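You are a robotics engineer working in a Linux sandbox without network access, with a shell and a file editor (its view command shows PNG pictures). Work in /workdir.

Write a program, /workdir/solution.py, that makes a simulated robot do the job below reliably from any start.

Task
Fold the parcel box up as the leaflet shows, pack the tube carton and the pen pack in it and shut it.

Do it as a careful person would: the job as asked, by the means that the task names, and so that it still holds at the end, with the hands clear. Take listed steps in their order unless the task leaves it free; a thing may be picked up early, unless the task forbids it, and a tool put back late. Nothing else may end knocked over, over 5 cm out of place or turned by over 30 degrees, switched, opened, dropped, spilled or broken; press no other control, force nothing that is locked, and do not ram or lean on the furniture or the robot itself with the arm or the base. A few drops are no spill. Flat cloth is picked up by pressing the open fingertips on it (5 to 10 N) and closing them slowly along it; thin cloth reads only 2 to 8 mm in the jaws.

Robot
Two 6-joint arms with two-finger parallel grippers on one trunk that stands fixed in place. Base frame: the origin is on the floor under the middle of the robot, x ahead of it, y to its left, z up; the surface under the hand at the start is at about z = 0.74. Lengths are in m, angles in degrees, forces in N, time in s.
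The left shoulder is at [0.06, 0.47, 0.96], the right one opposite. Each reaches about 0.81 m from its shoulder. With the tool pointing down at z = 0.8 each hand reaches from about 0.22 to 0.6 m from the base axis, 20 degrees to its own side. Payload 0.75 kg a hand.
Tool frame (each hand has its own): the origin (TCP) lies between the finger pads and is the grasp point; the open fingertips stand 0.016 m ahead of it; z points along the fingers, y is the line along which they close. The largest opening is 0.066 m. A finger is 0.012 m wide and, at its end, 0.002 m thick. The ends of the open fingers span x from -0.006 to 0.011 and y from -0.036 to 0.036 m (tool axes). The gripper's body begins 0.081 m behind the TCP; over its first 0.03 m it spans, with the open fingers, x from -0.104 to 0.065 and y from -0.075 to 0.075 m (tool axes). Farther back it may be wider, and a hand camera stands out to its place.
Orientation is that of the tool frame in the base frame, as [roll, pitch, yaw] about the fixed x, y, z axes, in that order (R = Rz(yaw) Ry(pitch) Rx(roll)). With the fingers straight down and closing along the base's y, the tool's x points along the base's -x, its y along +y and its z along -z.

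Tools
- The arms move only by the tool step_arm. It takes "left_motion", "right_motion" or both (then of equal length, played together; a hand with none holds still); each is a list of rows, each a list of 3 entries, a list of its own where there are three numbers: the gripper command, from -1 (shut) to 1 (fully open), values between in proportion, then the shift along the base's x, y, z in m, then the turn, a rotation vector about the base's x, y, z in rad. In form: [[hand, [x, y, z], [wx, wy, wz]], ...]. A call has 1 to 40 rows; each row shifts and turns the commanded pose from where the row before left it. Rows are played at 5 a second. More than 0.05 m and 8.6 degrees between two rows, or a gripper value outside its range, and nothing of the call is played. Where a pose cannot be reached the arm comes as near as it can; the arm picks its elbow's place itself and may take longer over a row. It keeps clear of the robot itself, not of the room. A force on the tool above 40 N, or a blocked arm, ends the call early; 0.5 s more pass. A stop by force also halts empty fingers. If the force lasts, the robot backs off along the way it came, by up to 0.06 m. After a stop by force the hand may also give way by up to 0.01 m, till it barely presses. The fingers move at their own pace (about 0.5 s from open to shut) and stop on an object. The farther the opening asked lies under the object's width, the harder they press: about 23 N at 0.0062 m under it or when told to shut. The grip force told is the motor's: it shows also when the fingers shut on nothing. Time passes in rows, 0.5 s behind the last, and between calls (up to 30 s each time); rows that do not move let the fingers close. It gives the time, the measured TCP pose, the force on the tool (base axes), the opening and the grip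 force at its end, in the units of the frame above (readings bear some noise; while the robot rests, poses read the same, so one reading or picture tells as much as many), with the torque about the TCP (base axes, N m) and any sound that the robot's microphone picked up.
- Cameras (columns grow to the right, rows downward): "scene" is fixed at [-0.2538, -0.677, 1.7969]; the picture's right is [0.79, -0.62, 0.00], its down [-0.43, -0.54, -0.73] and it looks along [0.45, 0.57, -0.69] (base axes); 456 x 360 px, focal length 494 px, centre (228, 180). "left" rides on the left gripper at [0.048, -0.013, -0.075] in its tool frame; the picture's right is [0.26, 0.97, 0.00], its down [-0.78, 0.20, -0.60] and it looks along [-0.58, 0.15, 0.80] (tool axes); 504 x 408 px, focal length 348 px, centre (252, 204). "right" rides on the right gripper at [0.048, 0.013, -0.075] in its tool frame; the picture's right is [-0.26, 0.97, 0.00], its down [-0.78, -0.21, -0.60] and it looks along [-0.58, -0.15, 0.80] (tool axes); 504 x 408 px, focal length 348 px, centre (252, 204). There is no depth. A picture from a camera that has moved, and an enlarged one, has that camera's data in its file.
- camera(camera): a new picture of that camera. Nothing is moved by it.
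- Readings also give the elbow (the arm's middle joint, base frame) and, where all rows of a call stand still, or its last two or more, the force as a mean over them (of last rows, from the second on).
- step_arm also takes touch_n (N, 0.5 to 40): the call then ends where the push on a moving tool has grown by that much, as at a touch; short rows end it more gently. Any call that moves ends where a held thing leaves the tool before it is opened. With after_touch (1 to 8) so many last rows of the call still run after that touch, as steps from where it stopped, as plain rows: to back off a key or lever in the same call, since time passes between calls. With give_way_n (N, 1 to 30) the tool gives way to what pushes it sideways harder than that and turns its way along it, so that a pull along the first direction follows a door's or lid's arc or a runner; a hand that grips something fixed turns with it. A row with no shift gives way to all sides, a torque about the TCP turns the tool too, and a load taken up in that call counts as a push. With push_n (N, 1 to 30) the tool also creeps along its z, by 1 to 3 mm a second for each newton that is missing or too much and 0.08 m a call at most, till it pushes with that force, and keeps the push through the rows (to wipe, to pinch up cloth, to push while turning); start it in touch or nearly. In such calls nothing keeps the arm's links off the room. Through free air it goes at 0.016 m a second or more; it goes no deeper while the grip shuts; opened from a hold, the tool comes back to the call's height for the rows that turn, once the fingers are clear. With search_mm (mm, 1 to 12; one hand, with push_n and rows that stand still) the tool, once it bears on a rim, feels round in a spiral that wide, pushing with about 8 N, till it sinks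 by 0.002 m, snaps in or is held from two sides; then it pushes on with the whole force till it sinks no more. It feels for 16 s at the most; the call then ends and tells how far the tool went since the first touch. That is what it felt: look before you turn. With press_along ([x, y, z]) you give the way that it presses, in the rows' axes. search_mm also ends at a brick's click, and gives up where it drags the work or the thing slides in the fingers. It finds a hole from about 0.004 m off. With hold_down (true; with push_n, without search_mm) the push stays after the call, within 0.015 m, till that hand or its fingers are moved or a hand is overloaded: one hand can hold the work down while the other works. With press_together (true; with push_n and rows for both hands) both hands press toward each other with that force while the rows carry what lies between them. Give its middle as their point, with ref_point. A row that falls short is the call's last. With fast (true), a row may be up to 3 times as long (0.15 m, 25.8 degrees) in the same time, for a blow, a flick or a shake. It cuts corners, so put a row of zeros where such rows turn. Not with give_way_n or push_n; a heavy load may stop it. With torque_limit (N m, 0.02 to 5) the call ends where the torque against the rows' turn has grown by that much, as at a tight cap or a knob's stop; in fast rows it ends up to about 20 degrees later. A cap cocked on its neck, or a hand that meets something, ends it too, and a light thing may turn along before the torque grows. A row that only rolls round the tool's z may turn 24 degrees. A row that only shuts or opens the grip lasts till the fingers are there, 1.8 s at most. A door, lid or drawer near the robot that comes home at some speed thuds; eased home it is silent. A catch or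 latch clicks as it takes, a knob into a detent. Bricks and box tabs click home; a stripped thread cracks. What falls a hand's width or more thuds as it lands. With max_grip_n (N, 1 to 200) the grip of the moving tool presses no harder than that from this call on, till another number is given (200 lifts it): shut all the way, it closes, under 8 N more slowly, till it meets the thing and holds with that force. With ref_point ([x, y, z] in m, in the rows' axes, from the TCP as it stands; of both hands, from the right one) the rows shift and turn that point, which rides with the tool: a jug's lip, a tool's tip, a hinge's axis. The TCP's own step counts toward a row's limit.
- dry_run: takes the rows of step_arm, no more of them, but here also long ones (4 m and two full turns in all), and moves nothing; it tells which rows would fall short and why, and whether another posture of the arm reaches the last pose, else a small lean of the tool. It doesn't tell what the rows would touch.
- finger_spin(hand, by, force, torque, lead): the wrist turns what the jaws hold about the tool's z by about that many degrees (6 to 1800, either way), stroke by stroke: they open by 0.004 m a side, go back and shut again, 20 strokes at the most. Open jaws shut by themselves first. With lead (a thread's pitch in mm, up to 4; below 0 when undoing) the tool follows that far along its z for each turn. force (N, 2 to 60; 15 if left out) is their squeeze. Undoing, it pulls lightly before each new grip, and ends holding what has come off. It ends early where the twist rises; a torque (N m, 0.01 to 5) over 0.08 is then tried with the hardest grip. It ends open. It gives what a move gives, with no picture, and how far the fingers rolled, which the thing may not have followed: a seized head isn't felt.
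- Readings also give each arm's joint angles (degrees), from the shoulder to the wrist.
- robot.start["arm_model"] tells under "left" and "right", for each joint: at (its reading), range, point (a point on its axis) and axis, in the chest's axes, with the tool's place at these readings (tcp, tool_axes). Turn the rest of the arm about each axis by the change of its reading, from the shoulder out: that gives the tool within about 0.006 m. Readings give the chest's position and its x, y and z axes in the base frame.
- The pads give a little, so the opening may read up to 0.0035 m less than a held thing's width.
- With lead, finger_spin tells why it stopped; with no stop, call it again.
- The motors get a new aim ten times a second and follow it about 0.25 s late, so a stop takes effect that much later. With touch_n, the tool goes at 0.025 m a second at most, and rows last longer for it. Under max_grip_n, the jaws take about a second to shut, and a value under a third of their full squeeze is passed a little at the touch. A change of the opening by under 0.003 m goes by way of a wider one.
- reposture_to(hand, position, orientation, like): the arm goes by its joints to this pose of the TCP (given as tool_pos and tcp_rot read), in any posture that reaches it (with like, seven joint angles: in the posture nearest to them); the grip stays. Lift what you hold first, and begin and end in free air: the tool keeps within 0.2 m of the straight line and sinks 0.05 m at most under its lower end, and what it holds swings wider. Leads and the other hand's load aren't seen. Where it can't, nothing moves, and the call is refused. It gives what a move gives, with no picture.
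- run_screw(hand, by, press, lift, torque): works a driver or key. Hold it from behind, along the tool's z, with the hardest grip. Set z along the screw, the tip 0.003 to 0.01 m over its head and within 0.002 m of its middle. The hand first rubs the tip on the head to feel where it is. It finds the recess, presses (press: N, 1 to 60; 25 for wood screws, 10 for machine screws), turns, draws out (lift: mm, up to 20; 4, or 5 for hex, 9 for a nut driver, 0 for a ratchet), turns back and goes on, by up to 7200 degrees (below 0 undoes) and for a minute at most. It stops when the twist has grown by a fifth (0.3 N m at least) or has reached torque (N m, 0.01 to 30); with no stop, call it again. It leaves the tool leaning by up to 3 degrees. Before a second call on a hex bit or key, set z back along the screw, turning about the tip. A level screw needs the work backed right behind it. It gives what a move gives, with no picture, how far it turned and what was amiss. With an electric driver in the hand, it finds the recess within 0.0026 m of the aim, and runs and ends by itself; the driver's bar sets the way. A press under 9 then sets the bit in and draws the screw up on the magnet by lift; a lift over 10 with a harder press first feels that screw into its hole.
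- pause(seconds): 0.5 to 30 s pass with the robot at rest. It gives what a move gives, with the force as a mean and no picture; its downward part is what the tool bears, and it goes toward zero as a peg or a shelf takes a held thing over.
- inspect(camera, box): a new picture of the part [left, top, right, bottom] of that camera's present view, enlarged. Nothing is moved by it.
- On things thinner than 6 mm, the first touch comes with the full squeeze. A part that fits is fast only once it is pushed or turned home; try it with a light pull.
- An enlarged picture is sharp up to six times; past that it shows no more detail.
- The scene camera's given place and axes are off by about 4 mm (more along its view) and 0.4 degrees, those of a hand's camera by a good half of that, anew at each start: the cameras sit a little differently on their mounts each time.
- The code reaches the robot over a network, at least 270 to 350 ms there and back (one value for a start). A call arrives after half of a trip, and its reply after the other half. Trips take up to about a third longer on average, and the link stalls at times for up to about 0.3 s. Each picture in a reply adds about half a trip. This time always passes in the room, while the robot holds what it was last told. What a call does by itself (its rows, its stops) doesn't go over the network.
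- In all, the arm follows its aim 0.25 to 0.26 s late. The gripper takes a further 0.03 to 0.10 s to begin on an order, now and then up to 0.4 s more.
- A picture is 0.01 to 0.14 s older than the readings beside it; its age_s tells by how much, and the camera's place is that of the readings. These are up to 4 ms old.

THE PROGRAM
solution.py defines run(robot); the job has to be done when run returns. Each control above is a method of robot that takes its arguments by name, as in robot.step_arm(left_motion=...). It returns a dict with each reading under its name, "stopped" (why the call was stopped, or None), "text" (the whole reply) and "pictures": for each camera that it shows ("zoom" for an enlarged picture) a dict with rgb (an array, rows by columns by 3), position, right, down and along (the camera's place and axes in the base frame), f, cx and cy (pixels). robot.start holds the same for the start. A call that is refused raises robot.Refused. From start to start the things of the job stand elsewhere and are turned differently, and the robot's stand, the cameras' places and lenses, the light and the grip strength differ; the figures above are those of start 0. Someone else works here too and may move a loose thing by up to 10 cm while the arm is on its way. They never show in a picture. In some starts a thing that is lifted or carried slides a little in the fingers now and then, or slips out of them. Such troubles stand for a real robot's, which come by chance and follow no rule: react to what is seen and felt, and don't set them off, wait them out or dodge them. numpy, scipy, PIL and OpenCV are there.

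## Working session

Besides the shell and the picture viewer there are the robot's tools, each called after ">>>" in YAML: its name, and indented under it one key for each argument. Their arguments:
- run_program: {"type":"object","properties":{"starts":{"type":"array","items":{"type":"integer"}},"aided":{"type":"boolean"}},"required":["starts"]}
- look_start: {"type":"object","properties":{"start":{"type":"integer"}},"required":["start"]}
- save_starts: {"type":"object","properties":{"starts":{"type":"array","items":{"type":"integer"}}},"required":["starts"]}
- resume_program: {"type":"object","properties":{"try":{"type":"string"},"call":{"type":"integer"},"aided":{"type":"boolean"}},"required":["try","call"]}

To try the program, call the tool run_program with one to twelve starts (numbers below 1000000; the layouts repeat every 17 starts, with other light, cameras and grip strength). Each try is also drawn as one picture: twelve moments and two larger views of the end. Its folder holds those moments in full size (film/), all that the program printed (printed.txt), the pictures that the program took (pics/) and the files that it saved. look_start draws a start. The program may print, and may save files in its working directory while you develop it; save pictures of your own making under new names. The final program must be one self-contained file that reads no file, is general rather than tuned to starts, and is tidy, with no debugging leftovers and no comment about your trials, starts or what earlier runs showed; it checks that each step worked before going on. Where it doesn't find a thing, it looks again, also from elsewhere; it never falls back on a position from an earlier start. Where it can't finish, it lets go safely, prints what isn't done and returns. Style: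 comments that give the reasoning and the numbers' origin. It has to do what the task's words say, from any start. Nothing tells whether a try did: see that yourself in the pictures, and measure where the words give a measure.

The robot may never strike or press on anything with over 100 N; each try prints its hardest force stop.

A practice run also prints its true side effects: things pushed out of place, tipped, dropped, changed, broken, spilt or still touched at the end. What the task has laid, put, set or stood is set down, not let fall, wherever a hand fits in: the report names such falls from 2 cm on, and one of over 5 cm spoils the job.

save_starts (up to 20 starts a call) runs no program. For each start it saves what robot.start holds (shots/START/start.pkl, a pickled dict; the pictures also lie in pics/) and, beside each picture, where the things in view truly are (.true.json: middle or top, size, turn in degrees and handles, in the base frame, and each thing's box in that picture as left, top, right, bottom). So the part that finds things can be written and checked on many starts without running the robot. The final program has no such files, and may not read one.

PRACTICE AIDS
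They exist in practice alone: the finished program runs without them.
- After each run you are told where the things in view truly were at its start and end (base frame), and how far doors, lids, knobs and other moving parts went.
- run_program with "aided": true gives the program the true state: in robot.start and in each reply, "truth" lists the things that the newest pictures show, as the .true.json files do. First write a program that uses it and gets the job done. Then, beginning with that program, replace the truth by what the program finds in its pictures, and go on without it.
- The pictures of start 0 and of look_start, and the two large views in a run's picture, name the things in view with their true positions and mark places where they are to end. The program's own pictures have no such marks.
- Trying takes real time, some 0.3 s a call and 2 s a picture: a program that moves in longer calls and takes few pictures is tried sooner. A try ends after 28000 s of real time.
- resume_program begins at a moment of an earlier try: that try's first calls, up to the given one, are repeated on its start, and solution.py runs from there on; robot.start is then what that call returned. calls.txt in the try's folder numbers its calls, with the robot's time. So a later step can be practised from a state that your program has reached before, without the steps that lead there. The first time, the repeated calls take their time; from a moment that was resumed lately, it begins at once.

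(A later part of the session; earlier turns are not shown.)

```bash
cd /workdir; grep -E "TROUBLE|STOPPED.*force|thud|crack" runs/076_*/notes.txt | cut -c1-260; echo; cut -c1-260 runs/076_start2057/notes.txt | grep -v dragged | tail -28; for k in 2040 2050; do echo $k; grep -E "locking|drawn|SOUND|let go|seated|pinched|tab |88/112|rocked" runs/076_start$k/notes.txt | sed -E 's/FS=.*NBE=[0-9]+//' | cut -c1-170; done
```

```text
runs/076_start2040/notes.txt:301 TROUBLE the inner wall sits on the ears FW=79 WT=59 IW=14 FS=82 FFE=87 FBE=89 NS=84 NFE=88 NBE=89 @0.373,0.021,-269 l [-14.4  80.5  45. ] F[0.6 0.6 1.2] w40.4 r [ -9.3 -13.4   3.1] F[-1.3 -2.7 18.8] w0.1
runs/076_start2050/notes.txt:311 TROUBLE the inner wall is stuck FW=90 WT=31 IW=129 BW=-2 FS=89 FFE=90 FBE=90 NS=89 NFE=90 NBE=89 @0.358,0.030,-268 l [-1.5 71.1 11.2] F[-0.6  1.6  0.2] w19.4 r [ -1.1 -84.9  79.9] F[-0.4 -0.4  0.4] w0.0
runs/076_start2050/notes.txt:SOUND 316 0.0, 1.0, 0.0], [0.0, 0.0, 1.0]] heard: thud
runs/076_start2051/notes.txt:286 TROUBLE the inner wall is stuck FW=89 WT=71 IW=102 FS=89 FFE=90 FBE=90 NS=90 NFE=90 NBE=89 @0.356,0.038,90 l [ 5.6 72.8 11.4] F[-2.6  3.4  4.4] w12.5 r [  3.4 -90.3  72.1] F[ 1.1  1.3 -2.1] w0.0
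runs/076_start2051/notes.txt:STOPPED 322 stopped in row 11 (left hand): the force on the tool passed its limit at 46 N (the reading
runs/076_start2051/notes.txt:322 TROUBLE stopped in row 11 (left hand): the force on the tool passed its limit at 46 N (the readings are from after the stop); the commanded pose is now the measured one FW=89 WT=76 IW=93 FS=89 FFE=90 FBE=90 NS=89 NFE=90 NBE=89 
runs/076_start2051/notes.txt:366 TROUBLE the inner wall is stuck FW=44 WT=37 IW=79 FS=82 FFE=86 FBE=90 NS=85 NFE=82 NBE=88 @0.363,0.016,90 l [-0.6 88.5  9.8] F[-1.5  2.6  0.9] w34.9 r [ -1.8 -71.2  77.6] F[ 2.1  1.  -2. ] w0.0

42 glance pen pack 0.68 [0. 3.] true [0.402, -0.307, 0.749] -64.0 err [-6.   4.8]
46 picked pen pack  @0.346,0.224,-264 r [  -7.4 -532.9    4.7] F[0.1 0.6 7. ] w38.2
50 carried pen pack False  @0.346,0.224,-264 r [ -19.6 -615.2    5.5] F[-1.6  0.1  2.1] w38.2
53 glance pen pack 0.81 [ 0.8 -0.8] true [0.396, -0.393, 0.749] 180.0 err [-3.   3.3]
== 57 t=132 finding the things:  @0.346,0.224,96 moved [-0.6 -0.2  0. ] err [-9.7  4.3  0. ] sh 0.98 {}
60 on  @0.346,0.224,-264 l [-9.7 39.2  2.7] F[ 0.8 -1.1  9.9] w0.1 r [  -7.9 -207.4    2.5] F[-0.   0.9 11.9] w0.0
== 73 t=163 finding the things:  @0.413,0.069,90 moved [-1.6 12.5 -0.3] err [-9.6  3.5 -0.3] sh 0.69 {}
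== 77 t=170 finding the things:  @0.413,0.069,90 moved [-1.7 12.8 -0.1] err [-9.7  3.8 -0.1] sh 0.71 {}
== 80 t=175 finding the things:  @0.413,0.069,90 moved [-1.3 13.2 -0.1] err [-9.3  4.2 -0.1] sh 0.74 {}
83 on  @0.413,0.069,90 l [-11.   37.6   3.3] F[ 0.  -0.6 12.4] w0.0 r [  -7.9 -209.1    3.1] F[-1.6 -1.7 11.9] w0.0
== 89 t=195 finding the things:  @0.413,0.058,90 moved [-1.5  1.8 -0.4] err [-9.5  3.8 -0.4] sh 0.69 {}
== 93 t=202 finding the things:  @0.413,0.058,90 moved [-1.6  2.1 -0.3] err [-9.6  4.1 -0.3] sh 0.68 {}
== 96 t=207 finding the things:  @0.413,0.058,90 moved [-1.2  2.4 -0.2] err [-9.2  4.4 -0.2] sh 0.62 {}
Traceback (most recent call last):
  File "solution.py", line 2001, in run
    J.stage=name; step()
                  ~~~~^^
  File "solution.py", line 1845, in prepare
    self.box, _ = self.eyes.start_up()
                  ~~~~~~~~~~~~~~~~~~^^
  File "solution.py", line 942, in start_up
    box, views = self.overview()
                 ~~~~~~~~~~~~~^^
  File "solution.py", line 936, in overview
    raise Trouble("the flat blank is not in sight")
<run_path>.Trouble: the flat blank is not in sight

END  @0.413,0.058,90
2040
== 275 t=737 locking the front wall: WT=51  @0.373,0.021,91 moved [ 0.6 -3.8 -0.1] err [-10.4   2.4  -0.4] sh 0.94 {'WT': 51}
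300 88/112 FW=91 WT=67 IW=30  @0.373,0.021,-269 l [-7.3 72.  42.6] F[-11.1  16.5  28.3] w37.7
== 309 t=813 locking the front wall: FW=50 WT=55 IW=13  @0.373,0.020,91 moved [-0.  -0.3  0.5] err [-10.4   3.    0.1] sh 0.91 {'FW': 42}
== 313 t=820 locking the front wall: FW=50 WT=55 IW=13  @0.373,0.020,91 moved [ 0.5 -0.7  0.4] err [-9.9  2.7  0. ] sh 0.96 {'FW': 50}
332 88/112 FW=90 WT=97 IW=25  @0.373,0.020,-269 l [-12.4  71.2  26.5] F[-1.8  2.5  4.9] w39.0
339 pinched FW=89 WT=95 IW=64  @0.371,0.026,-270 l [-12.8  75.6  11.3] F[ 2.8 -3.9 -0.1] w21.5
340 rocked FW=90 WT=70 IW=108  @0.375,0.023,-269 l [-12.7  81.2  13.3] F[-1.1  3.2  1.9] w9.8
341 drawn FW=90 WT=70 IW=108  @0.375,0.023,-269 l [-12.4  81.2  12.7] F[-6.5  7.  20.9] w9.7
342 drawn FW=90 WT=70 IW=108  @0.375,0.023,-269 l [-12.1  81.1  11.5] F[-5.3  7.3 25.2] w9.7
343 drawn FW=90 WT=70 IW=109  @0.375,0.023,-269 l [-11.8  81.1  10.7] F[-4.8  5.5 24.1] w9.6
SOUND 344  1.0, 0.0], [-0.0003, 0.0, 1.0]] heard: click, click
344 drawn FW=90 WT=80 IW=101  @0.375,0.022,-269 l [-11.5  82.    6.2] F[-2.4  3.1 21.5] w8.8
345 let go FW=90 WT=79 IW=100  @0.372,0.024,-270 l [-11.   77.7  66.8] F[ 0.7 -0.9 -1.4] w29.4
== 349 t=896 locking the front wall: FW=90 WT=79 IW=100  @0.372,0.024,90 moved [-1.2  3.7 -0.6] err [-10.1   2.3   0.5] sh 0.93 {'FW': 91}
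353 over tab FW=90 WT=79 IW=100  @0.372,0.024,-270 l [-60.8  72.3  56.2] F[ 1.6 -1.9  0. ] w0.2
354 seated FW=90 WT=87 IW=92  @0.372,0.024,-270 l [-63.1  75.   46.8] F[ 0.   0.9 20.5] w0.2
355 off tab FW=89 WT=88 IW=91  @0.372,0.024,-270 l [-63.2  74.1  59.2] F[ 0.4 -0.2 -2. ] w0.2
359 over tab FW=89 WT=88 IW=91  @0.372,0.024,-270 l [38.1 74.  55. ] F[ 2.6 -2.6 -1.6] w0.2
360 seated FW=89 WT=90 IW=89  @0.372,0.024,-270 l [38.4 74.7 46.4] F[ 1.  -1.2 20.4] w0.2
361 off tab FW=89 WT=90 IW=89  @0.372,0.024,-270 l [38.  74.7 57.4] F[ 0.9 -0.4 -2.4] w0.2
== 364 t=924 locking the front wall: FW=89 WT=90 IW=89  @0.372,0.024,90 moved [-0.3  0.2 -0. ] err [-10.4   2.5   0.4] sh 0.98 {'FW': 90}
2050
== 277 t=744 locking the front wall: WT=54  @0.357,0.025,92 moved [-4.1  0.8  0.5] err [-3.1 -1.4  0.1] sh 0.99 {'WT': 54}
303 88/112 FW=88 WT=93 IW=14  @0.357,0.025,-268 l [-0.4 63.7 35.8] F[-2.6  5.4 16.3] w39.5
310 pinched FW=90 WT=36 IW=124 BW=-2  @0.356,0.032,-268 l [-0.3 70.5  8.2] F[ 2.2 -2.4  0.5] w20.4
311 rocked FW=90 WT=31 IW=129 BW=-2  @0.358,0.030,-268 l [-1.5 71.1 11.2] F[-0.6  1.6  0.2] w19.4
SOUND 316 0.0, 1.0, 0.0], [0.0, 0.0, 1.0]] heard: thud
== 319 t=835 locking the front wall: FW=52 WT=44 IW=72  @0.360,0.032,92 moved [3.1 6.3 0.2] err [-3.  -2.1  0.2] sh 0.99 {'FW': 53}
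== 323 t=843 locking the front wall: FW=52 WT=44 IW=72  @0.360,0.032,92 moved [2.9 5.9 0.2] err [-3.2 -2.5  0.2] sh 0.98 {'FW': 53}
== 332 t=862 locking the front wall: FW=52 WT=44 IW=72  @0.361,0.023,91 moved [-1.9  0.9  0.7] err [-2.9 -2.1 -0.3] sh 0.99 {}
351 88/112 FW=85 WT=52 IW=80  @0.362,0.024,-269 l [-4.3 64.3 25.2] F[-1.8  2.   1.9] w38.4
357 pinched FW=90 WT=72 IW=109  @0.361,0.025,90 l [-4.3 76.7  6.8] F[ 1.9 -3.2 -2.3] w8.2
358 drawn FW=90 WT=72 IW=108  @0.362,0.027,-270 l [-5.3 76.6  5.1] F[-1.8  3.  11.4] w8.2
359 drawn FW=90 WT=74 IW=107  @0.362,0.027,-270 l [-5.1 76.7  5. ] F[-4.8  7.1 21.2] w8.2
360 drawn FW=90 WT=75 IW=106  @0.362,0.027,-270 l [-5.  76.7  4.7] F[-6.6  8.6 27.1] w8.3
361 drawn FW=90 WT=76 IW=104  @0.362,0.027,-270 l [-4.9 76.6  4.5] F[-6.   8.6 29.7] w8.7
362 let go FW=90 WT=76 IW=103  @0.363,0.027,-270 l [-3.3 72.6 66.1] F[ 0.8 -0.2 -1.9] w30.2
== 366 t=937 locking the front wall: FW=90 WT=76 IW=103  @0.363,0.027,90 moved [ 1.5  3.6 -0.6] err [-3.4 -2.5  0.1] sh 1.00 {'FW': 90}
370 over tab FW=90 WT=76 IW=103  @0.363,0.027,-270 l [-53.3  70.3  57. ] F[ 2.1 -2.2 -1.1] w0.0
SOUND 371 .0001], [-0.0002, -0.0001, 1.0]] heard: click, click
371 seated FW=89 WT=81 IW=98  @0.363,0.027,-270 l [-54.5  72.5  48.5] F[ 1.  -0.9 17.5] w0.0
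372 off tab FW=89 WT=82 IW=97  @0.363,0.027,-270 l [-53.7  70.   64.3] F[-0.  -0.8 -2.4] w0.0
376 over tab FW=89 WT=82 IW=97  @0.363,0.027,-270 l [46.6 68.1 57.5] F[ 0.7 -0.4 -0.3] w0.0
377 seated FW=90 WT=85 IW=95  @0.363,0.027,-270 l [46.7 67.4 48. ] F[ 1.   0.9 20.9] w0.0
378 off tab FW=89 WT=84 IW=95  @0.363,0.027,-270 l [46.1 68.  59.9] F[ 0.2 -0.6 -2.6] w0.0
== 381 t=964 locking the front wall: FW=89 WT=84 IW=95  @0.363,0.027,90 moved [-0.2  0.2 -0. ] err [-3.6 -2.3  0.1] sh 0.99 {'FW': 90}
```

```bash
cd /workdir; ls; wc -l src/*.py; ls runs | tail -15
```

```text
__pycache__
cal63.pkl
cal8.pkl
dev
final.py
final_v71.py
final_v74.py
m.png
m_scene.png
mk.sh
mk2.sh
mkfinal.py
pics
res.pkl
runs
shots
solution.py
src
src_v64
src_v65
src_v68
src_v69
src_v70
src_v71
src_v73
src_v74
start0
   114 src/box.py
   228 src/calib.py
   379 src/core.py
    41 src/dev.py
   592 src/fold.py
   466 src/fold_v61.py
    13 src/head.py
   309 src/job.py
   314 src/sight.py
    31 src/x1.py
    15 src/x2.py
     6 src/y1.py
  2508 total
075_start2054
075_start2055
075_start2056
076_start2040
076_start2042
076_start2047
076_start2048
076_start2049
076_start2050
076_start2051
076_start2057
076_start2060
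076_start2072
076_start2074
076_start2091
```

```bash
cd /workdir; cat src/calib.py
```

```text
# The last 22 mm of a finger as the hand cameras show it: its outline in the tool's x and -z,
# and how far its inner and its outer face lie from the pad's plane there, in mm.
FINGER = Slab([(-1.55, -16), (8.15, -16), (14.15, 14), (-12.1, 14)], ([0, 0, 3, 3], [2.45, 2.45, 15.9, 15.9]), 0.7)
FINGER.edges = FINGER.edges[:, FINGER.edges[0, :, 0, 1] < 6]
FINGER.cut = FINGER.cut[:FINGER.edges.shape[1]]
OPEN_FINGERS = Body([(FINGER, np.array([[1, 0, 0], [0, 0, s], [0, -1, 0]]) / 1000, np.array([0, s * WIDEST / 2, 0]))
                     for s in (1, -1)])
OFFSET_SPREAD = np.radians([0.8, 0.5, 0.5, 1.5, 1.5, 3])     # how far the joints read wrong
SURE = 0.85         # the share of a model's outline that lies on edges when the model is right
PLATFORM = 0.17     # up to this x, the robot's own platform hides the floor
# Pictures for the calibration, with leans and rolls like those of the work, so that each joint's offset
# shows: the hand's lean, the side of its camera, the distance, and how far from the blank's middle it looks.
CALIBRATION = (((20, 10), (-1, 0), 0.24, 190), ((0, 0), (0, 1), 0.2, 160), ((-20, 0), (0, 1), 0.2, 160),
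               ((0, 45), (0, 1), 0.33, 160), ((20, 30), (1, 1), 0.33, 160), ((0, 45), (0, -1), 0.26, 160),
               ((0, 45), (-1, 0), 0.22, 200))


class Eyes:
    """The hand cameras, and how the arms that carry them read wrong."""

    def __init__(self, rig):
        self.rig, self.sightings, self.mounts = rig, [], {}
        self.edge = 0.0     # x of the table's near edge

    def views(self, *arms):
        return [View(arm, self.rig.picture(arm.name), self.edge) for arm in arms or self.rig.arms.values()]

    def vantage(self, arm, aim, lean, camera, distance):
        """A waypoint from which the camera has `aim` in the free upper part of its picture.

        `lean` (degrees) and `camera` are given ahead and toward the arm's own side.
        """
        own = np.array([1, np.sign(SHOULDER[arm.name][1]), 1])
        R = tool_axes(-own * np.r_[np.tan(np.radians(lean)), 1], own * np.r_[camera, 0])
        ray = R @ arm.camera_R @ unit([0, -0.33, 1])
        return Way(arm.reachable(aim - ray * distance + R @ ([0, 0, TIP] - arm.camera_p), R), R, WIDEST)

    def check_mount(self, arm, views):
        """How the camera sits on its mount, from where the open fingers are in its pictures."""
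        views = [view for view in views if view.arm is arm]
        spread = np.array([0.0015, 0.0015, 0.0027] + [0.0026] * 3)

        def model(x):
            return OPEN_FINGERS, [(arm.camera_p + arm.camera_R @ x[:3], arm.camera_R @ turn(x[3:]))] * len(views)

        fit = Fit(views, [(0.9 - view.light) / 0.55 for view in views], model, spread, (20, 20, 14, 10, 5, 3))
        # The finger's shape is good to 0.3 mm, however many pictures show it.
        doubt = np.linalg.inv(fit.information + np.diag(spread ** -2)) + np.diag([0.0003 ** 2] * 3 + [0] * 3)
        self.mounts[arm] = fit.x, np.linalg.cholesky(np.linalg.inv(doubt)).T
        arm.mount = fit.x

    def sight(self, view, box, spread):
        """Where a camera stood relative to the flat blank, from the blank's outline in its picture."""
        (p, R), body = view.pose(), Body.of(box)
        fit = Fit([view], [view.tint], lambda x: (body, [(p + x[:3], turn(x[3:]) @ R)]),
                  np.repeat(spread, 3), (30, 30, 20, 20, 12, 8, 5, 3, 3))
        # The play in the joints leaves about 0.4 mm and 0.1 degrees that no offset explains.
        doubt = np.linalg.inv(fit.information + np.eye(6)) + np.diag(np.repeat([0.0004, 0.002], 3) ** 2)
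        fit.view, fit.box, fit.pose = view, box.copy(), (p + fit.x[:3], turn(fit.x[3:]) @ R)
        fit.weight = np.linalg.cholesky(np.linalg.inv(doubt)).T
        return fit

    def calibrate(self, box):
        """Solve for the arms' errors and the blank's place that explain all sightings best."""
        arms = list(self.rig.arms.values())

        def misses(x):
            out = [(x[24:] - box.place) / 0.1]
            for arm, errors in zip(arms, x[:24].reshape(2, 12)):
                mount, weight = self.mounts[arm]
                out += [errors[:6] / OFFSET_SPREAD, weight @ (errors[6:] - mount)]
            for fit in self.sightings:
                p, R = fit.view.pose(x[12 * arms.index(fit.view.arm):][:12])
                back = rot_z(fit.box.place[2] - x[26])
                p = back @ (p - np.r_[x[24:26], 0]) + np.r_[fit.box.place[:2], 0]
                out.append(fit.weight @ np.r_[p - fit.pose[0], turn_vector(back @ R @ fit.pose[1].T)])
            return np.concatenate(out)

        start = np.concatenate([np.r_[arm.offsets, arm.mount] for arm in arms] + [box.place])
        result = least_squares(misses, start, loss="soft_l1", f_scale=2, x_scale=0.01)
        for arm, errors in zip(arms, result.x[:24].reshape(2, 12)):
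            arm.correct(errors[:6], errors[6:])
        box.place = result.x[24:]
        return np.linalg.norm(result.fun[27:].reshape(-1, 6), axis=1)

    def find_blank(self, views):
        """The flat blank, from survey pictures. Its two ends are much alike, so both ways round are tried."""
        anywhere = grid(np.arange(0.2, 0.6, 0.02), np.arange(-0.36, 0.37, 0.02), np.radians(np.arange(-175, 180, 10)))
        places, tries = search(views, Box(0, 0, 1), anywhere), []
        for place in places[0], places[np.cos(places[:, 2] - places[0, 2]) < 0][0]:
            steps = np.linspace(-0.03, 0.03, 9)
            box = Box(*search(views, Box(*place), place + grid(steps, steps, 8 * steps))[0])
            fits = [self.sight(view, box, (0.02, 0.06)) for view in views]
            fits = [fit for fit in fits if fit.matched > 40 and fit.share > 0.7]
            tries.append((sum(fit.matched for fit in fits), box, fits))
        _, box, self.sightings = max(tries, key=lambda each: each[0])
        return box

    def survey(self, x, y, *arms):
        """Pictures from high up of the table round (x, y) on the left and (x, -y) on the right."""
        arms = arms or self.rig.arms.values()
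        aims = {arm: np.array([x, math.copysign(y, SHOULDER[arm.name][1]), TABLE]) for arm in arms}
        self.rig.travel({arm: self.vantage(arm, aims[arm], (15, 0), (-1, 0), 0.42) for arm in arms}, 0.2, within=1)
        return self.views(*arms)

    def find_edge(self, views):
        """The table's near edge: the farthest line that runs all across the pictures."""
        xs = np.arange(0.12, 0.36, 0.0025)
        strength = lines_across(views, xs, np.arange(-0.45, 0.45, 0.005))
        self.edge = xs[strength > 0.3].max(initial=PLATFORM) - 0.005

    def overview(self):
        """Find the flat blank from high up. Gives it and the pictures."""
        views = []
        for x, ys in (0.3, (0.4, 0.16)), (0.4, (0.3, 0.14)):
            for y in ys:
                views += self.survey(x, y)
            for arm in self.rig.arms.values():
                arm.grey = table_grey([view for view in views if view.arm is arm])
            for view in views:
                view.develop(self.edge)
            self.find_edge(views)
            for view in views:
                view.develop(self.edge)
            box = self.find_blank(views)
            if self.sightings:
                return box, views
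        raise Trouble("the flat blank is not in sight")

    def start_up(self):
        """Find the blank and calibrate both arms on it. Gives the blank and the survey's pictures."""
        arms = self.rig.arms.values()
        for _ in range(3):
            box, views = self.overview()
            for arm in arms:
                self.check_mount(arm, views)
            misses = self.calibrate(box)
            for lean, camera, distance, reach in CALIBRATION:
                plans = {}
                for arm in arms:
                    aim = box.at(0, np.sign(SHOULDER[arm.name][1]) * box.flip * reach - 65, 0)
                    way = self.vantage(arm, aim, lean, camera, distance)
                    way.point[0] = np.clip(way.point[0], 0.27, 0.47)    # between the robot's platform and the leaflet
                    if arm.can_take(way):
                        plans[arm] = way
                if plans:
                    self.rig.travel(plans, 0.1, within=1)
                    # A camera may still be 7 degrees off in a new posture; mostly it is under 2.
                    fits = [max((self.sight(view, box, spread) for spread in ((0.008, 0.025), (0.02, 0.07))),
                                key=lambda fit: fit.matched) for view in self.views(*plans)]
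                    self.sightings += [fit for fit in fits if fit.matched > 25 and fit.share > 0.7]
                    misses = self.calibrate(box)
            print("calibration", len(misses), np.round(misses, 1), [np.degrees(arm.offsets).round(1) for arm in arms])  # dev
            # Sightings that are missing or disagree mean that the blank was moved meanwhile.
            if len(misses) >= 13 and misses.max() < 4:
                self.find_edge(views)       # only now do both cameras put it at the same place
                return box, views
            for arm in arms:
                arm.correct(np.zeros(6), arm.mount)
        raise Trouble("the arms could not be calibrated on the blank")

    def fit_box(self, views, box, chains):
        """Fit the box's place and its angles to the pictures.

        `chains` are the panels, each group hinged one to the next, that have just been
        folded. A fold that failed is too far off for its edges to be matched, so these
        are first tried at all angles for where they cover the most card.
        """
        poses, tints = [view.pose() for view in views], [view.tint for view in views]

        def refine(box, spreads):
            def moved(x):
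                other = box.copy()
                other.place = box.place + x[:3]
                other.angle.update({name: box.angle[name] + change for name, change in zip(spreads, x[3:])})
                return other

            spread = np.r_[0.008, 0.008, 0.04, list(spreads.values())]
            fit = Fit(views, tints, lambda x: (Body.of(moved(x)), poses), spread)
            fit.box, fit.doubts = moved(fit.x), dict(zip(spreads, fit.doubt[3:]))
            return fit

        def score(box, panels):
            """How much card the box covers, and how well the cut edges of these panels show."""
            faces = list(Body.of(box).faces())
            total = sum((view.outline(faces, pose) * view.vote).sum() for view, pose in zip(views, poses))
            if panels:
                body = Body.of(box, panels)
                edges = body.edges[:, body.cut, 0].mean(0)
                total += 30 * sum(np.nansum(sample(contrast, view.project(edges, pose)))
                                  for view, pose, contrast in zip(views, poses, contrasts))
            return total

        meant = refine(box, {}).box
        # The tabs' slots would pass for the edges of ears.
        slots = [np.array([meant.at(s * u, v, CARD) for u, v in ((27, 66), (74, 66), (74, 83), (27, 83))])
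                 for s in (-1, 1)]
        contrasts = [view.contrast * (1 - view.outline(slots, pose)) for view, pose in zip(views, poses)]
        scanned, folded = meant.copy(), sum(chains, ())
        for chain in chains:
            def scan(steps, panels):
                def tried(angles):
                    scanned.angle.update(zip(chain, angles))
                    return score(scanned, panels)

                tried(max(itertools.product(*steps), key=tried))

            if len(chain) == 1:
                scan([np.arange(-20, 111, 4)], chain)
            else:
                # The first steps are too coarse for the cut edges to tell.
                coarse, fine = (15, np.arange(-16, 17, 4)) if len(chain) == 2 else (30, np.arange(-10, 11, 10))
                scan([np.arange(0, 91, coarse)] * len(chain), ())
                scan([scanned.angle[name] + fine for name in chain], chain)
        spreads = {name: 8 if name in folded else 3
                   for name, angle in box.angle.items() if abs(angle) > 1 or name in folded}
        fits = [refine(start, spreads) for start in ([meant, scanned] if chains else [meant])]
        return max(fits, key=lambda fit: score(fit.box, folded) + 15 * fit.matched + 100 * (fit is fits[0]))

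    def locate(self, views, box, chains, reach=0.13):
        """The best fit of the box to the pictures: where it was, or else anywhere within `reach` and 40 degrees."""
        fit = self.fit_box(views, box, chains)
        if fit.share < SURE:
            moved, steps = box.copy(), np.arange(-reach, reach + 0.001, 0.01)
            moved.place = search(views, box, box.place + grid(steps, steps, np.radians(np.arange(-40, 41, 5))))[0]
            fit = max(fit, self.fit_box(views, moved, chains), key=lambda fit: fit.matched)
        return fit
```

```bash
cd /workdir; cat src/job.py
```

```text
# ---------------------------------------------------------------------------
# The job
# ---------------------------------------------------------------------------

GRASP = 0.005       # height of the fingertips above a pack's underside
ASIDE = 0.365       # the blank and the low leaning hands need the table up to this |y|
# From where the box is looked at: the hands' lean and the side of their cameras,
# then the (u, v) at which the front hand and the lid's hand look.
STATIONS = (((0, 15), (0, 1), (0, 80), (0, -160)), ((0, 25), (-1, 0), (-10, 60), (-10, -170)))


class Job(Folder):
    """The steps of the job, each checked by a look and tried again if need be."""

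    def __init__(self, rig):
        super().__init__(rig)
        self.eyes, self.packs, self.views = Eyes(rig), packs(), []

    def let_go(self):
        """Stop pushing, loosen the jaws and draw both hands back the way their fingers point."""
        for arm in sorted(self.rig.arms.values(), key=lambda arm: np.linalg.norm(arm.push)):
            opening = min(arm.width + 0.012, WIDEST) if arm.width > 0.001 else 0
            with contextlib.suppress(Trouble):
                self.rig.move({arm: [Way(arm.tip(), arm.R, push=NO_PUSH), *opened(opening)]}, 0.01)
                self.rig.move({arm: Way(arm.reachable(arm.tip() - 0.06 * arm.R[:, 2], arm.aim_R))}, 0.01)

    @contextlib.contextmanager
    def attempt(self):
        """A move that goes wrong ends with the hands clear; the look after it tells what is left to do."""
        try:
            yield
        except Trouble as trouble:
            self.tell(f"TROUBLE {trouble}", *self.rig.arms.values())
            self.let_go()

    def viewpoints(self):
        """New pictures of the box, from one pair of places after another."""
        for lean, camera, *aims in STATIONS:
            with self.attempt():
                self.rig.travel({arm: self.eyes.vantage(arm, self.box.at(*aim, 20), lean, camera, 0.35)
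                                 for arm, aim in zip((self.hand(1), self.hand(-1)), aims)}, 0.2, within=1)
            yield self.eyes.views()
        yield self.eyes.survey(0.35, 0.16)

    def look(self, least=None, chains=None):
        """Find the box anew, and tell whether its panels have the `least` angles.

        One pair of pictures will do if it leaves no doubt that they have.
        """
        least, views, tries = least or {}, [], []
        for more in self.viewpoints():
            views = views[-2:] + more
            fit = self.eyes.locate(views, self.box, chains or [(name,) for name in least])
            tries.append((fit, views))
            beyond_doubt = all(fit.box.angle[name] - 2 * fit.doubts[name] >= angle for name, angle in least.items())
            self.seen(fit, least)  # dev
            if fit.share >= SURE and (beyond_doubt or len(tries) > 1):
                break
        else:
            fit, views = max(tries, key=lambda each: each[0].share)
        if fit.share < 0.6:
            raise Trouble("the box is not in sight")
        self.box, self.views = fit.box, views
        return all(self.box.angle[name] >= angle for name, angle in least.items())

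    def bring(self, x, y, slack=1.0):
        """Move the box till it lies square to the robot at (x, y), with y mirrored as the work is."""
        goal = np.array([x, y * self.box.flip, math.pi / 2 * self.box.flip])
        for _ in range(3):
            if self.box.covered or (np.abs(self.box.place - goal) < slack * np.array([0.008, 0.01, 0.08])).all():
                return
            with self.attempt():
                (self.slide if self.box.angle["front"] > 80 else self.drag)(goal)
            self.look()

    def fold(self, place, move, least, chains=None, most=180):
        """Make a move with the box at `place`, till a look shows the `least` angles and none of them over `most`."""
        for slack in 1, 0.6, 0.6:
            self.bring(*place, slack)
            with self.attempt():
                move()
            if self.look(least, chains) and max(self.box.angle[name] for name in least) <= most:
                return
        raise Trouble(", ".join(f"the {name} is at {self.box.angle[name]:.0f} degrees" for name in least))

    # The packs.

    def seek(self, pack):
        """Look all over the table for a pack that is not where it was."""
        for x, y in (0.3, 0.4), (0.3, 0.16), (0.42, 0.45), (0.42, 0.25):
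            if pack.find(self.eyes.survey(x, y), (0.42, 0), (0.24, 0.62)):
                self.park()
                return
        raise Trouble(f"the {pack.name} is not in sight")

    def over(self, arm, pack, height, back=0.0):
        """The jaws across a pack, with the camera on the shoulder's side, where the wrist can turn it."""
        along = np.array([math.cos(pack.yaw), math.sin(pack.yaw), 0])
        along *= np.sign(along[:2] @ (SHOULDER[arm.name][:2] - pack.centre))
        return Way(np.r_[pack.centre, TABLE + height] + back * along, tool_axes(-UP, along), WIDEST)

    def headroom(self, arm):
        """How high a hand has to carry a pack to the box: the lid's hand passes over the lid."""
        panels = ["front"] if arm is self.hand(1) else PANELS
        return Body.of(self.box, panels).edges[..., 2].max() - TABLE + 0.028

    def in_box(self, pack):
        return self.box.angle["front"] > 80 and (np.abs(self.box.local(np.r_[pack.centre, TABLE])[:2]) < 85).all()

    def glance(self, arm, pack):
        """Look at a pack under the hand. Tells whether it is in sight, and whether it lies as expected."""
        centre, yaw = pack.centre, pack.yaw
        found = pack.find(self.eyes.views(arm), centre, (0.04, 0.04), self.in_box(pack))
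        self.spotted(pack, centre)  # dev
        return found, found and np.linalg.norm(pack.centre - centre) < 0.012 and abs(math.sin(pack.yaw - yaw)) < sin(12)

    def spot(self, pack):
        """Look at a pack from close by, till it lies where it is expected. Gives the arm that is over it."""
        for _ in range(4):
            arm = self.hand(1 if self.box.local(np.r_[pack.centre, TABLE])[1] > -15 else -1)
            self.rig.travel({arm: self.over(arm, pack, 0.085, 0.03)}, max(self.headroom(arm), 0.085), within=0.004)
            found, in_place = self.glance(arm, pack)
            if in_place:
                return arm
            if not found:
                self.seek(pack)
        raise Trouble(f"the {pack.name} does not lie still")

    def lower(self, arm, z):
        """Lower the fingertips to the height z, or till they or their load rest on something. Gives what is left."""
        # A step of 9 mm against something gives about 9 N; friction alone reads up to 3 N.
        while arm.tip()[2] > z + 0.0015 and arm.force[2] < 5.5 and (arm.tip() - arm.aimed_tip())[2] < 0.012:
            self.rig.move({arm: Way(arm.aimed_tip() - min(arm.tip()[2] - z, 0.009) * UP, rows=2)})
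        return arm.tip()[2] - z

    def pick(self, pack):
        """Grip a pack across its width. Gives the arm."""
        for _ in range(2):
            arm = self.spot(pack)
            way = self.over(arm, pack, 0.032)
            if self.in_box(pack):
                way.opening = pack.size[1] + 0.009      # there is little room beside it
            self.rig.travel({arm: way}, 0.032)
            if all(self.glance(arm, pack)):     # it may have been moved while the hand came down
                break
        if self.lower(arm, TABLE + GRASP) < 0.008:
            self.rig.move({arm: [*SHUT, Way(rows=1)]})
            self.tell(f"picked {pack.name}", arm)
            if abs(arm.width - pack.size[1]) < 0.005:
                return arm
        raise Trouble(f"the {pack.name} is not in the jaws")

    def carry(self, arm, pack, point, R, height):
        """Set the held pack down at `point`; if something is in the way, back where it was."""
        rig, home = self.rig, Way(arm.aimed_tip() + 0.015 * UP, arm.aim_R)
        try:
            rig.travel({arm: Way(np.r_[point[:2], TABLE + min(height, 0.062)], R)}, height, within=0.002)
            # A pack that has slipped out leaves the jaws shut. One may come to lie on the other, but not on a wall.
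            blocked = arm.width > pack.size[1] - 0.006 and self.lower(arm, point[2] + GRASP) > 0.024
        except Trouble:
            blocked = True
        self.tell(f"carried {pack.name} {blocked}", arm)
        if blocked:
            rig.travel({arm: home}, height, within=0.003)
            self.lower(arm, TABLE + GRASP)
        rig.move({arm: [Way(arm.tip()), *opened(min(pack.size[1] + 0.006, WIDEST)), Way(rows=1),
                        Way(arm.tip() + 0.06 * UP)]}, 0.012)
        pack.centre, pack.yaw = arm.tip()[:2], math.atan2(arm.R[1, 0], arm.R[0, 0])

    def set_aside(self, pack):
        """Lay a pack out of the way of the folding and clear of the blank, unless it is."""
        for _ in range(5):
            if np.abs(pack.corners()[:, 1]).min() > ASIDE - 0.005:
                return
            side = np.sign(pack.centre[1] - self.box.at(0, -70, 0)[1])
            y = max((side * Body.of(self.box).edges[..., 1]).max() + 0.01, ASIDE + 0.005) + pack.size[1] / 2
            with self.attempt():
                self.carry(self.pick(pack), pack, np.array([0.39, side * y, TABLE]), DOWN, 0.02)
            self.spot(pack)
        raise Trouble(f"the {pack.name} lies in the way")

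    def pack(self, pack, place):
        """Lay a pack across the box: at the back if the lid's hand brings it, else at the front."""
        half = 500 * pack.size[1]
        for slack in 1, 0.6, 0.6, 0.6:
            self.bring(*place, slack)
            with self.attempt():
                self.park()
                arm = self.pick(pack)
                v = 46.5 - half if arm is self.hand(1) else half - 61
                self.carry(arm, pack, self.box.at(0, v, CARD), self.box.hand(0, 0), self.headroom(arm))
            self.look()
            if pack.find(self.views, self.box.place[:2], (0.09, 0.09), in_box=True):
                # The wings and the flap come down along the walls and need 10 mm there.
                u, v, _ = self.box.local(pack.corners()).T
                self.tell(f"in box {pack.score:.2f} {u} {v}")
                if np.abs(u).max() < 79 and -74 < v.min() and v.max() < 64:
                    return
        raise Trouble(f"the {pack.name} does not lie in the box")

    # The steps, in their order.

    def prepare(self):
        self.box, views = self.eyes.start_up()
        for pack in self.packs:
            if not pack.find(views, (0.42, 0), (0.24, 0.62)):
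                self.seek(pack)
        self.park()
        for pack in self.packs:
            self.set_aside(pack)
        self.look()
        calibrated_at = self.box.place[:2].copy()
        self.bring(*self.side_place(-1))
        # The arms agree to 1 mm where they were calibrated, and only to 2 mm at 15 cm from there.
        if np.linalg.norm(self.box.place[:2] - calibrated_at) > 0.1:
            self.box, _ = self.eyes.start_up()
            self.park()
            self.look()

    def place(self, x, y, on_table):
        """A place for the box, moved out till its middle is `on_table` from the table's edge, within reach."""
        return np.clip(self.eyes.edge + on_table, x, x + 0.027), y

    def side_place(self, s):
        """Work on the near side needs room from the robot's platform; work on the far side has to be in reach."""
        return self.place(0.405, 0.06, 0.13) if s < 0 else self.place(0.36, 0.072, 0.07)

    def raise_side(self, s):
        side, front_ear, back_ear = (f"{SIDE_NAME[s]} {part}" for part in ("side", "front ear", "back ear"))
        self.fold(self.side_place(s), lambda: self.fold_side(s), {side: 77},
                  [(side, front_ear), (front_ear,), (back_ear,)])

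    def turn_ears(self, end):
        ears = [f"{side} {'front' if end > 0 else 'back'} ear" for side in ("near", "far")]
        least = dict.fromkeys(ears, 58)
        self.fold(self.place(0.36, 0.02, 0.07),
                  lambda: self.fold_ears(end, [ear for ear in ears if self.box.angle[ear] < least[ear]]), least)

    def roll_front(self):
        place = self.place(0.36, 0.02, 0.07)
        self.fold(place, self.curl_front, {"top": 38})
        # A wall that is not locked springs back to about 50 degrees.
        standing = {"front": 83}, [("front", "top", "inner")]
        for _ in range(3):
            clicks = self.rig.clicks
            self.fold(place, self.lock_front, *standing)
            # Each tab clicks as it goes home. The last few tenths of a millimetre need more force.
            # Till then only friction holds the wall, and it may spring open again.
            for force in 14, 22, 28:
                with self.attempt():
                    self.seat_tabs(force)
                if not self.look(*standing):
                    break
                if self.rig.clicks >= clicks + 2:
                    return
        raise Trouble("the tabs have not clicked home")

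    def lift_lid(self, y):
        # Moved toward the front hand, the box leaves the lid's hand room to lean.
        self.fold(self.place(0.39, y, 0.11), self.raise_back, {"back": 28}, [("back", "lid")])

    def fold_lid(self):
        near, far = self.place(0.405, 0.16, 0.1), self.place(0.36, 0.16, 0.07)
        self.fold(self.place(0.39, 0.07, 0.11), self.lay_back, {"back": 1}, [("back", "lid")], most=14)
        self.fold(near, lambda: self.fold_wing(-1), {"near wing": 80})
        self.fold(far, lambda: self.fold_wing(1), {"far wing": 84})
        self.fold(far, self.fold_flap, {"flap": 57})
        self.lift_lid(0.025)

    def middle(self):
        """Where both hands reach into the box."""
        return self.place(0.39, 0.025, 0.11)

    def pack_both(self):
        for pack in sorted(self.packs, key=lambda pack: pack.centre[1] * self.box.flip):
            self.pack(pack, self.middle())

    def close(self):
        # A lid that is not held by its flap springs back to about 50 degrees.
        self.fold(self.middle(), self.shut, {"back": 80, "lid": 84}, [("back", "lid"), ("flap",)])

    def steps(self):
        return [("finding the things", self.prepare),
                ("raising the near side", lambda: self.raise_side(-1)),
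                ("raising the far side", lambda: self.raise_side(1)),
                ("turning in the front ears", lambda: self.turn_ears(1)),
                ("turning in the back ears", lambda: self.turn_ears(-1)),
                ("locking the front wall", self.roll_front),
                ("raising the back wall", lambda: self.lift_lid(0.07)),
                ("folding the wings and the flap", self.fold_lid),
                ("packing", self.pack_both),
                ("shutting the lid", self.close)]


def run(robot):
    job = Job(Rig(robot))
    steps = job.steps()
    try:
        while steps:
            steps[0][1]()
            del steps[0]
        print("The box is folded, packed and shut.")
    except Exception as trouble:    # whatever the cause, the hands must not stay on the work
        print(f"Stopped: {trouble}. Not done: {'; '.join(name for name, _ in steps)}.")
        job.let_go()
    with job.attempt():
        job.park()
```

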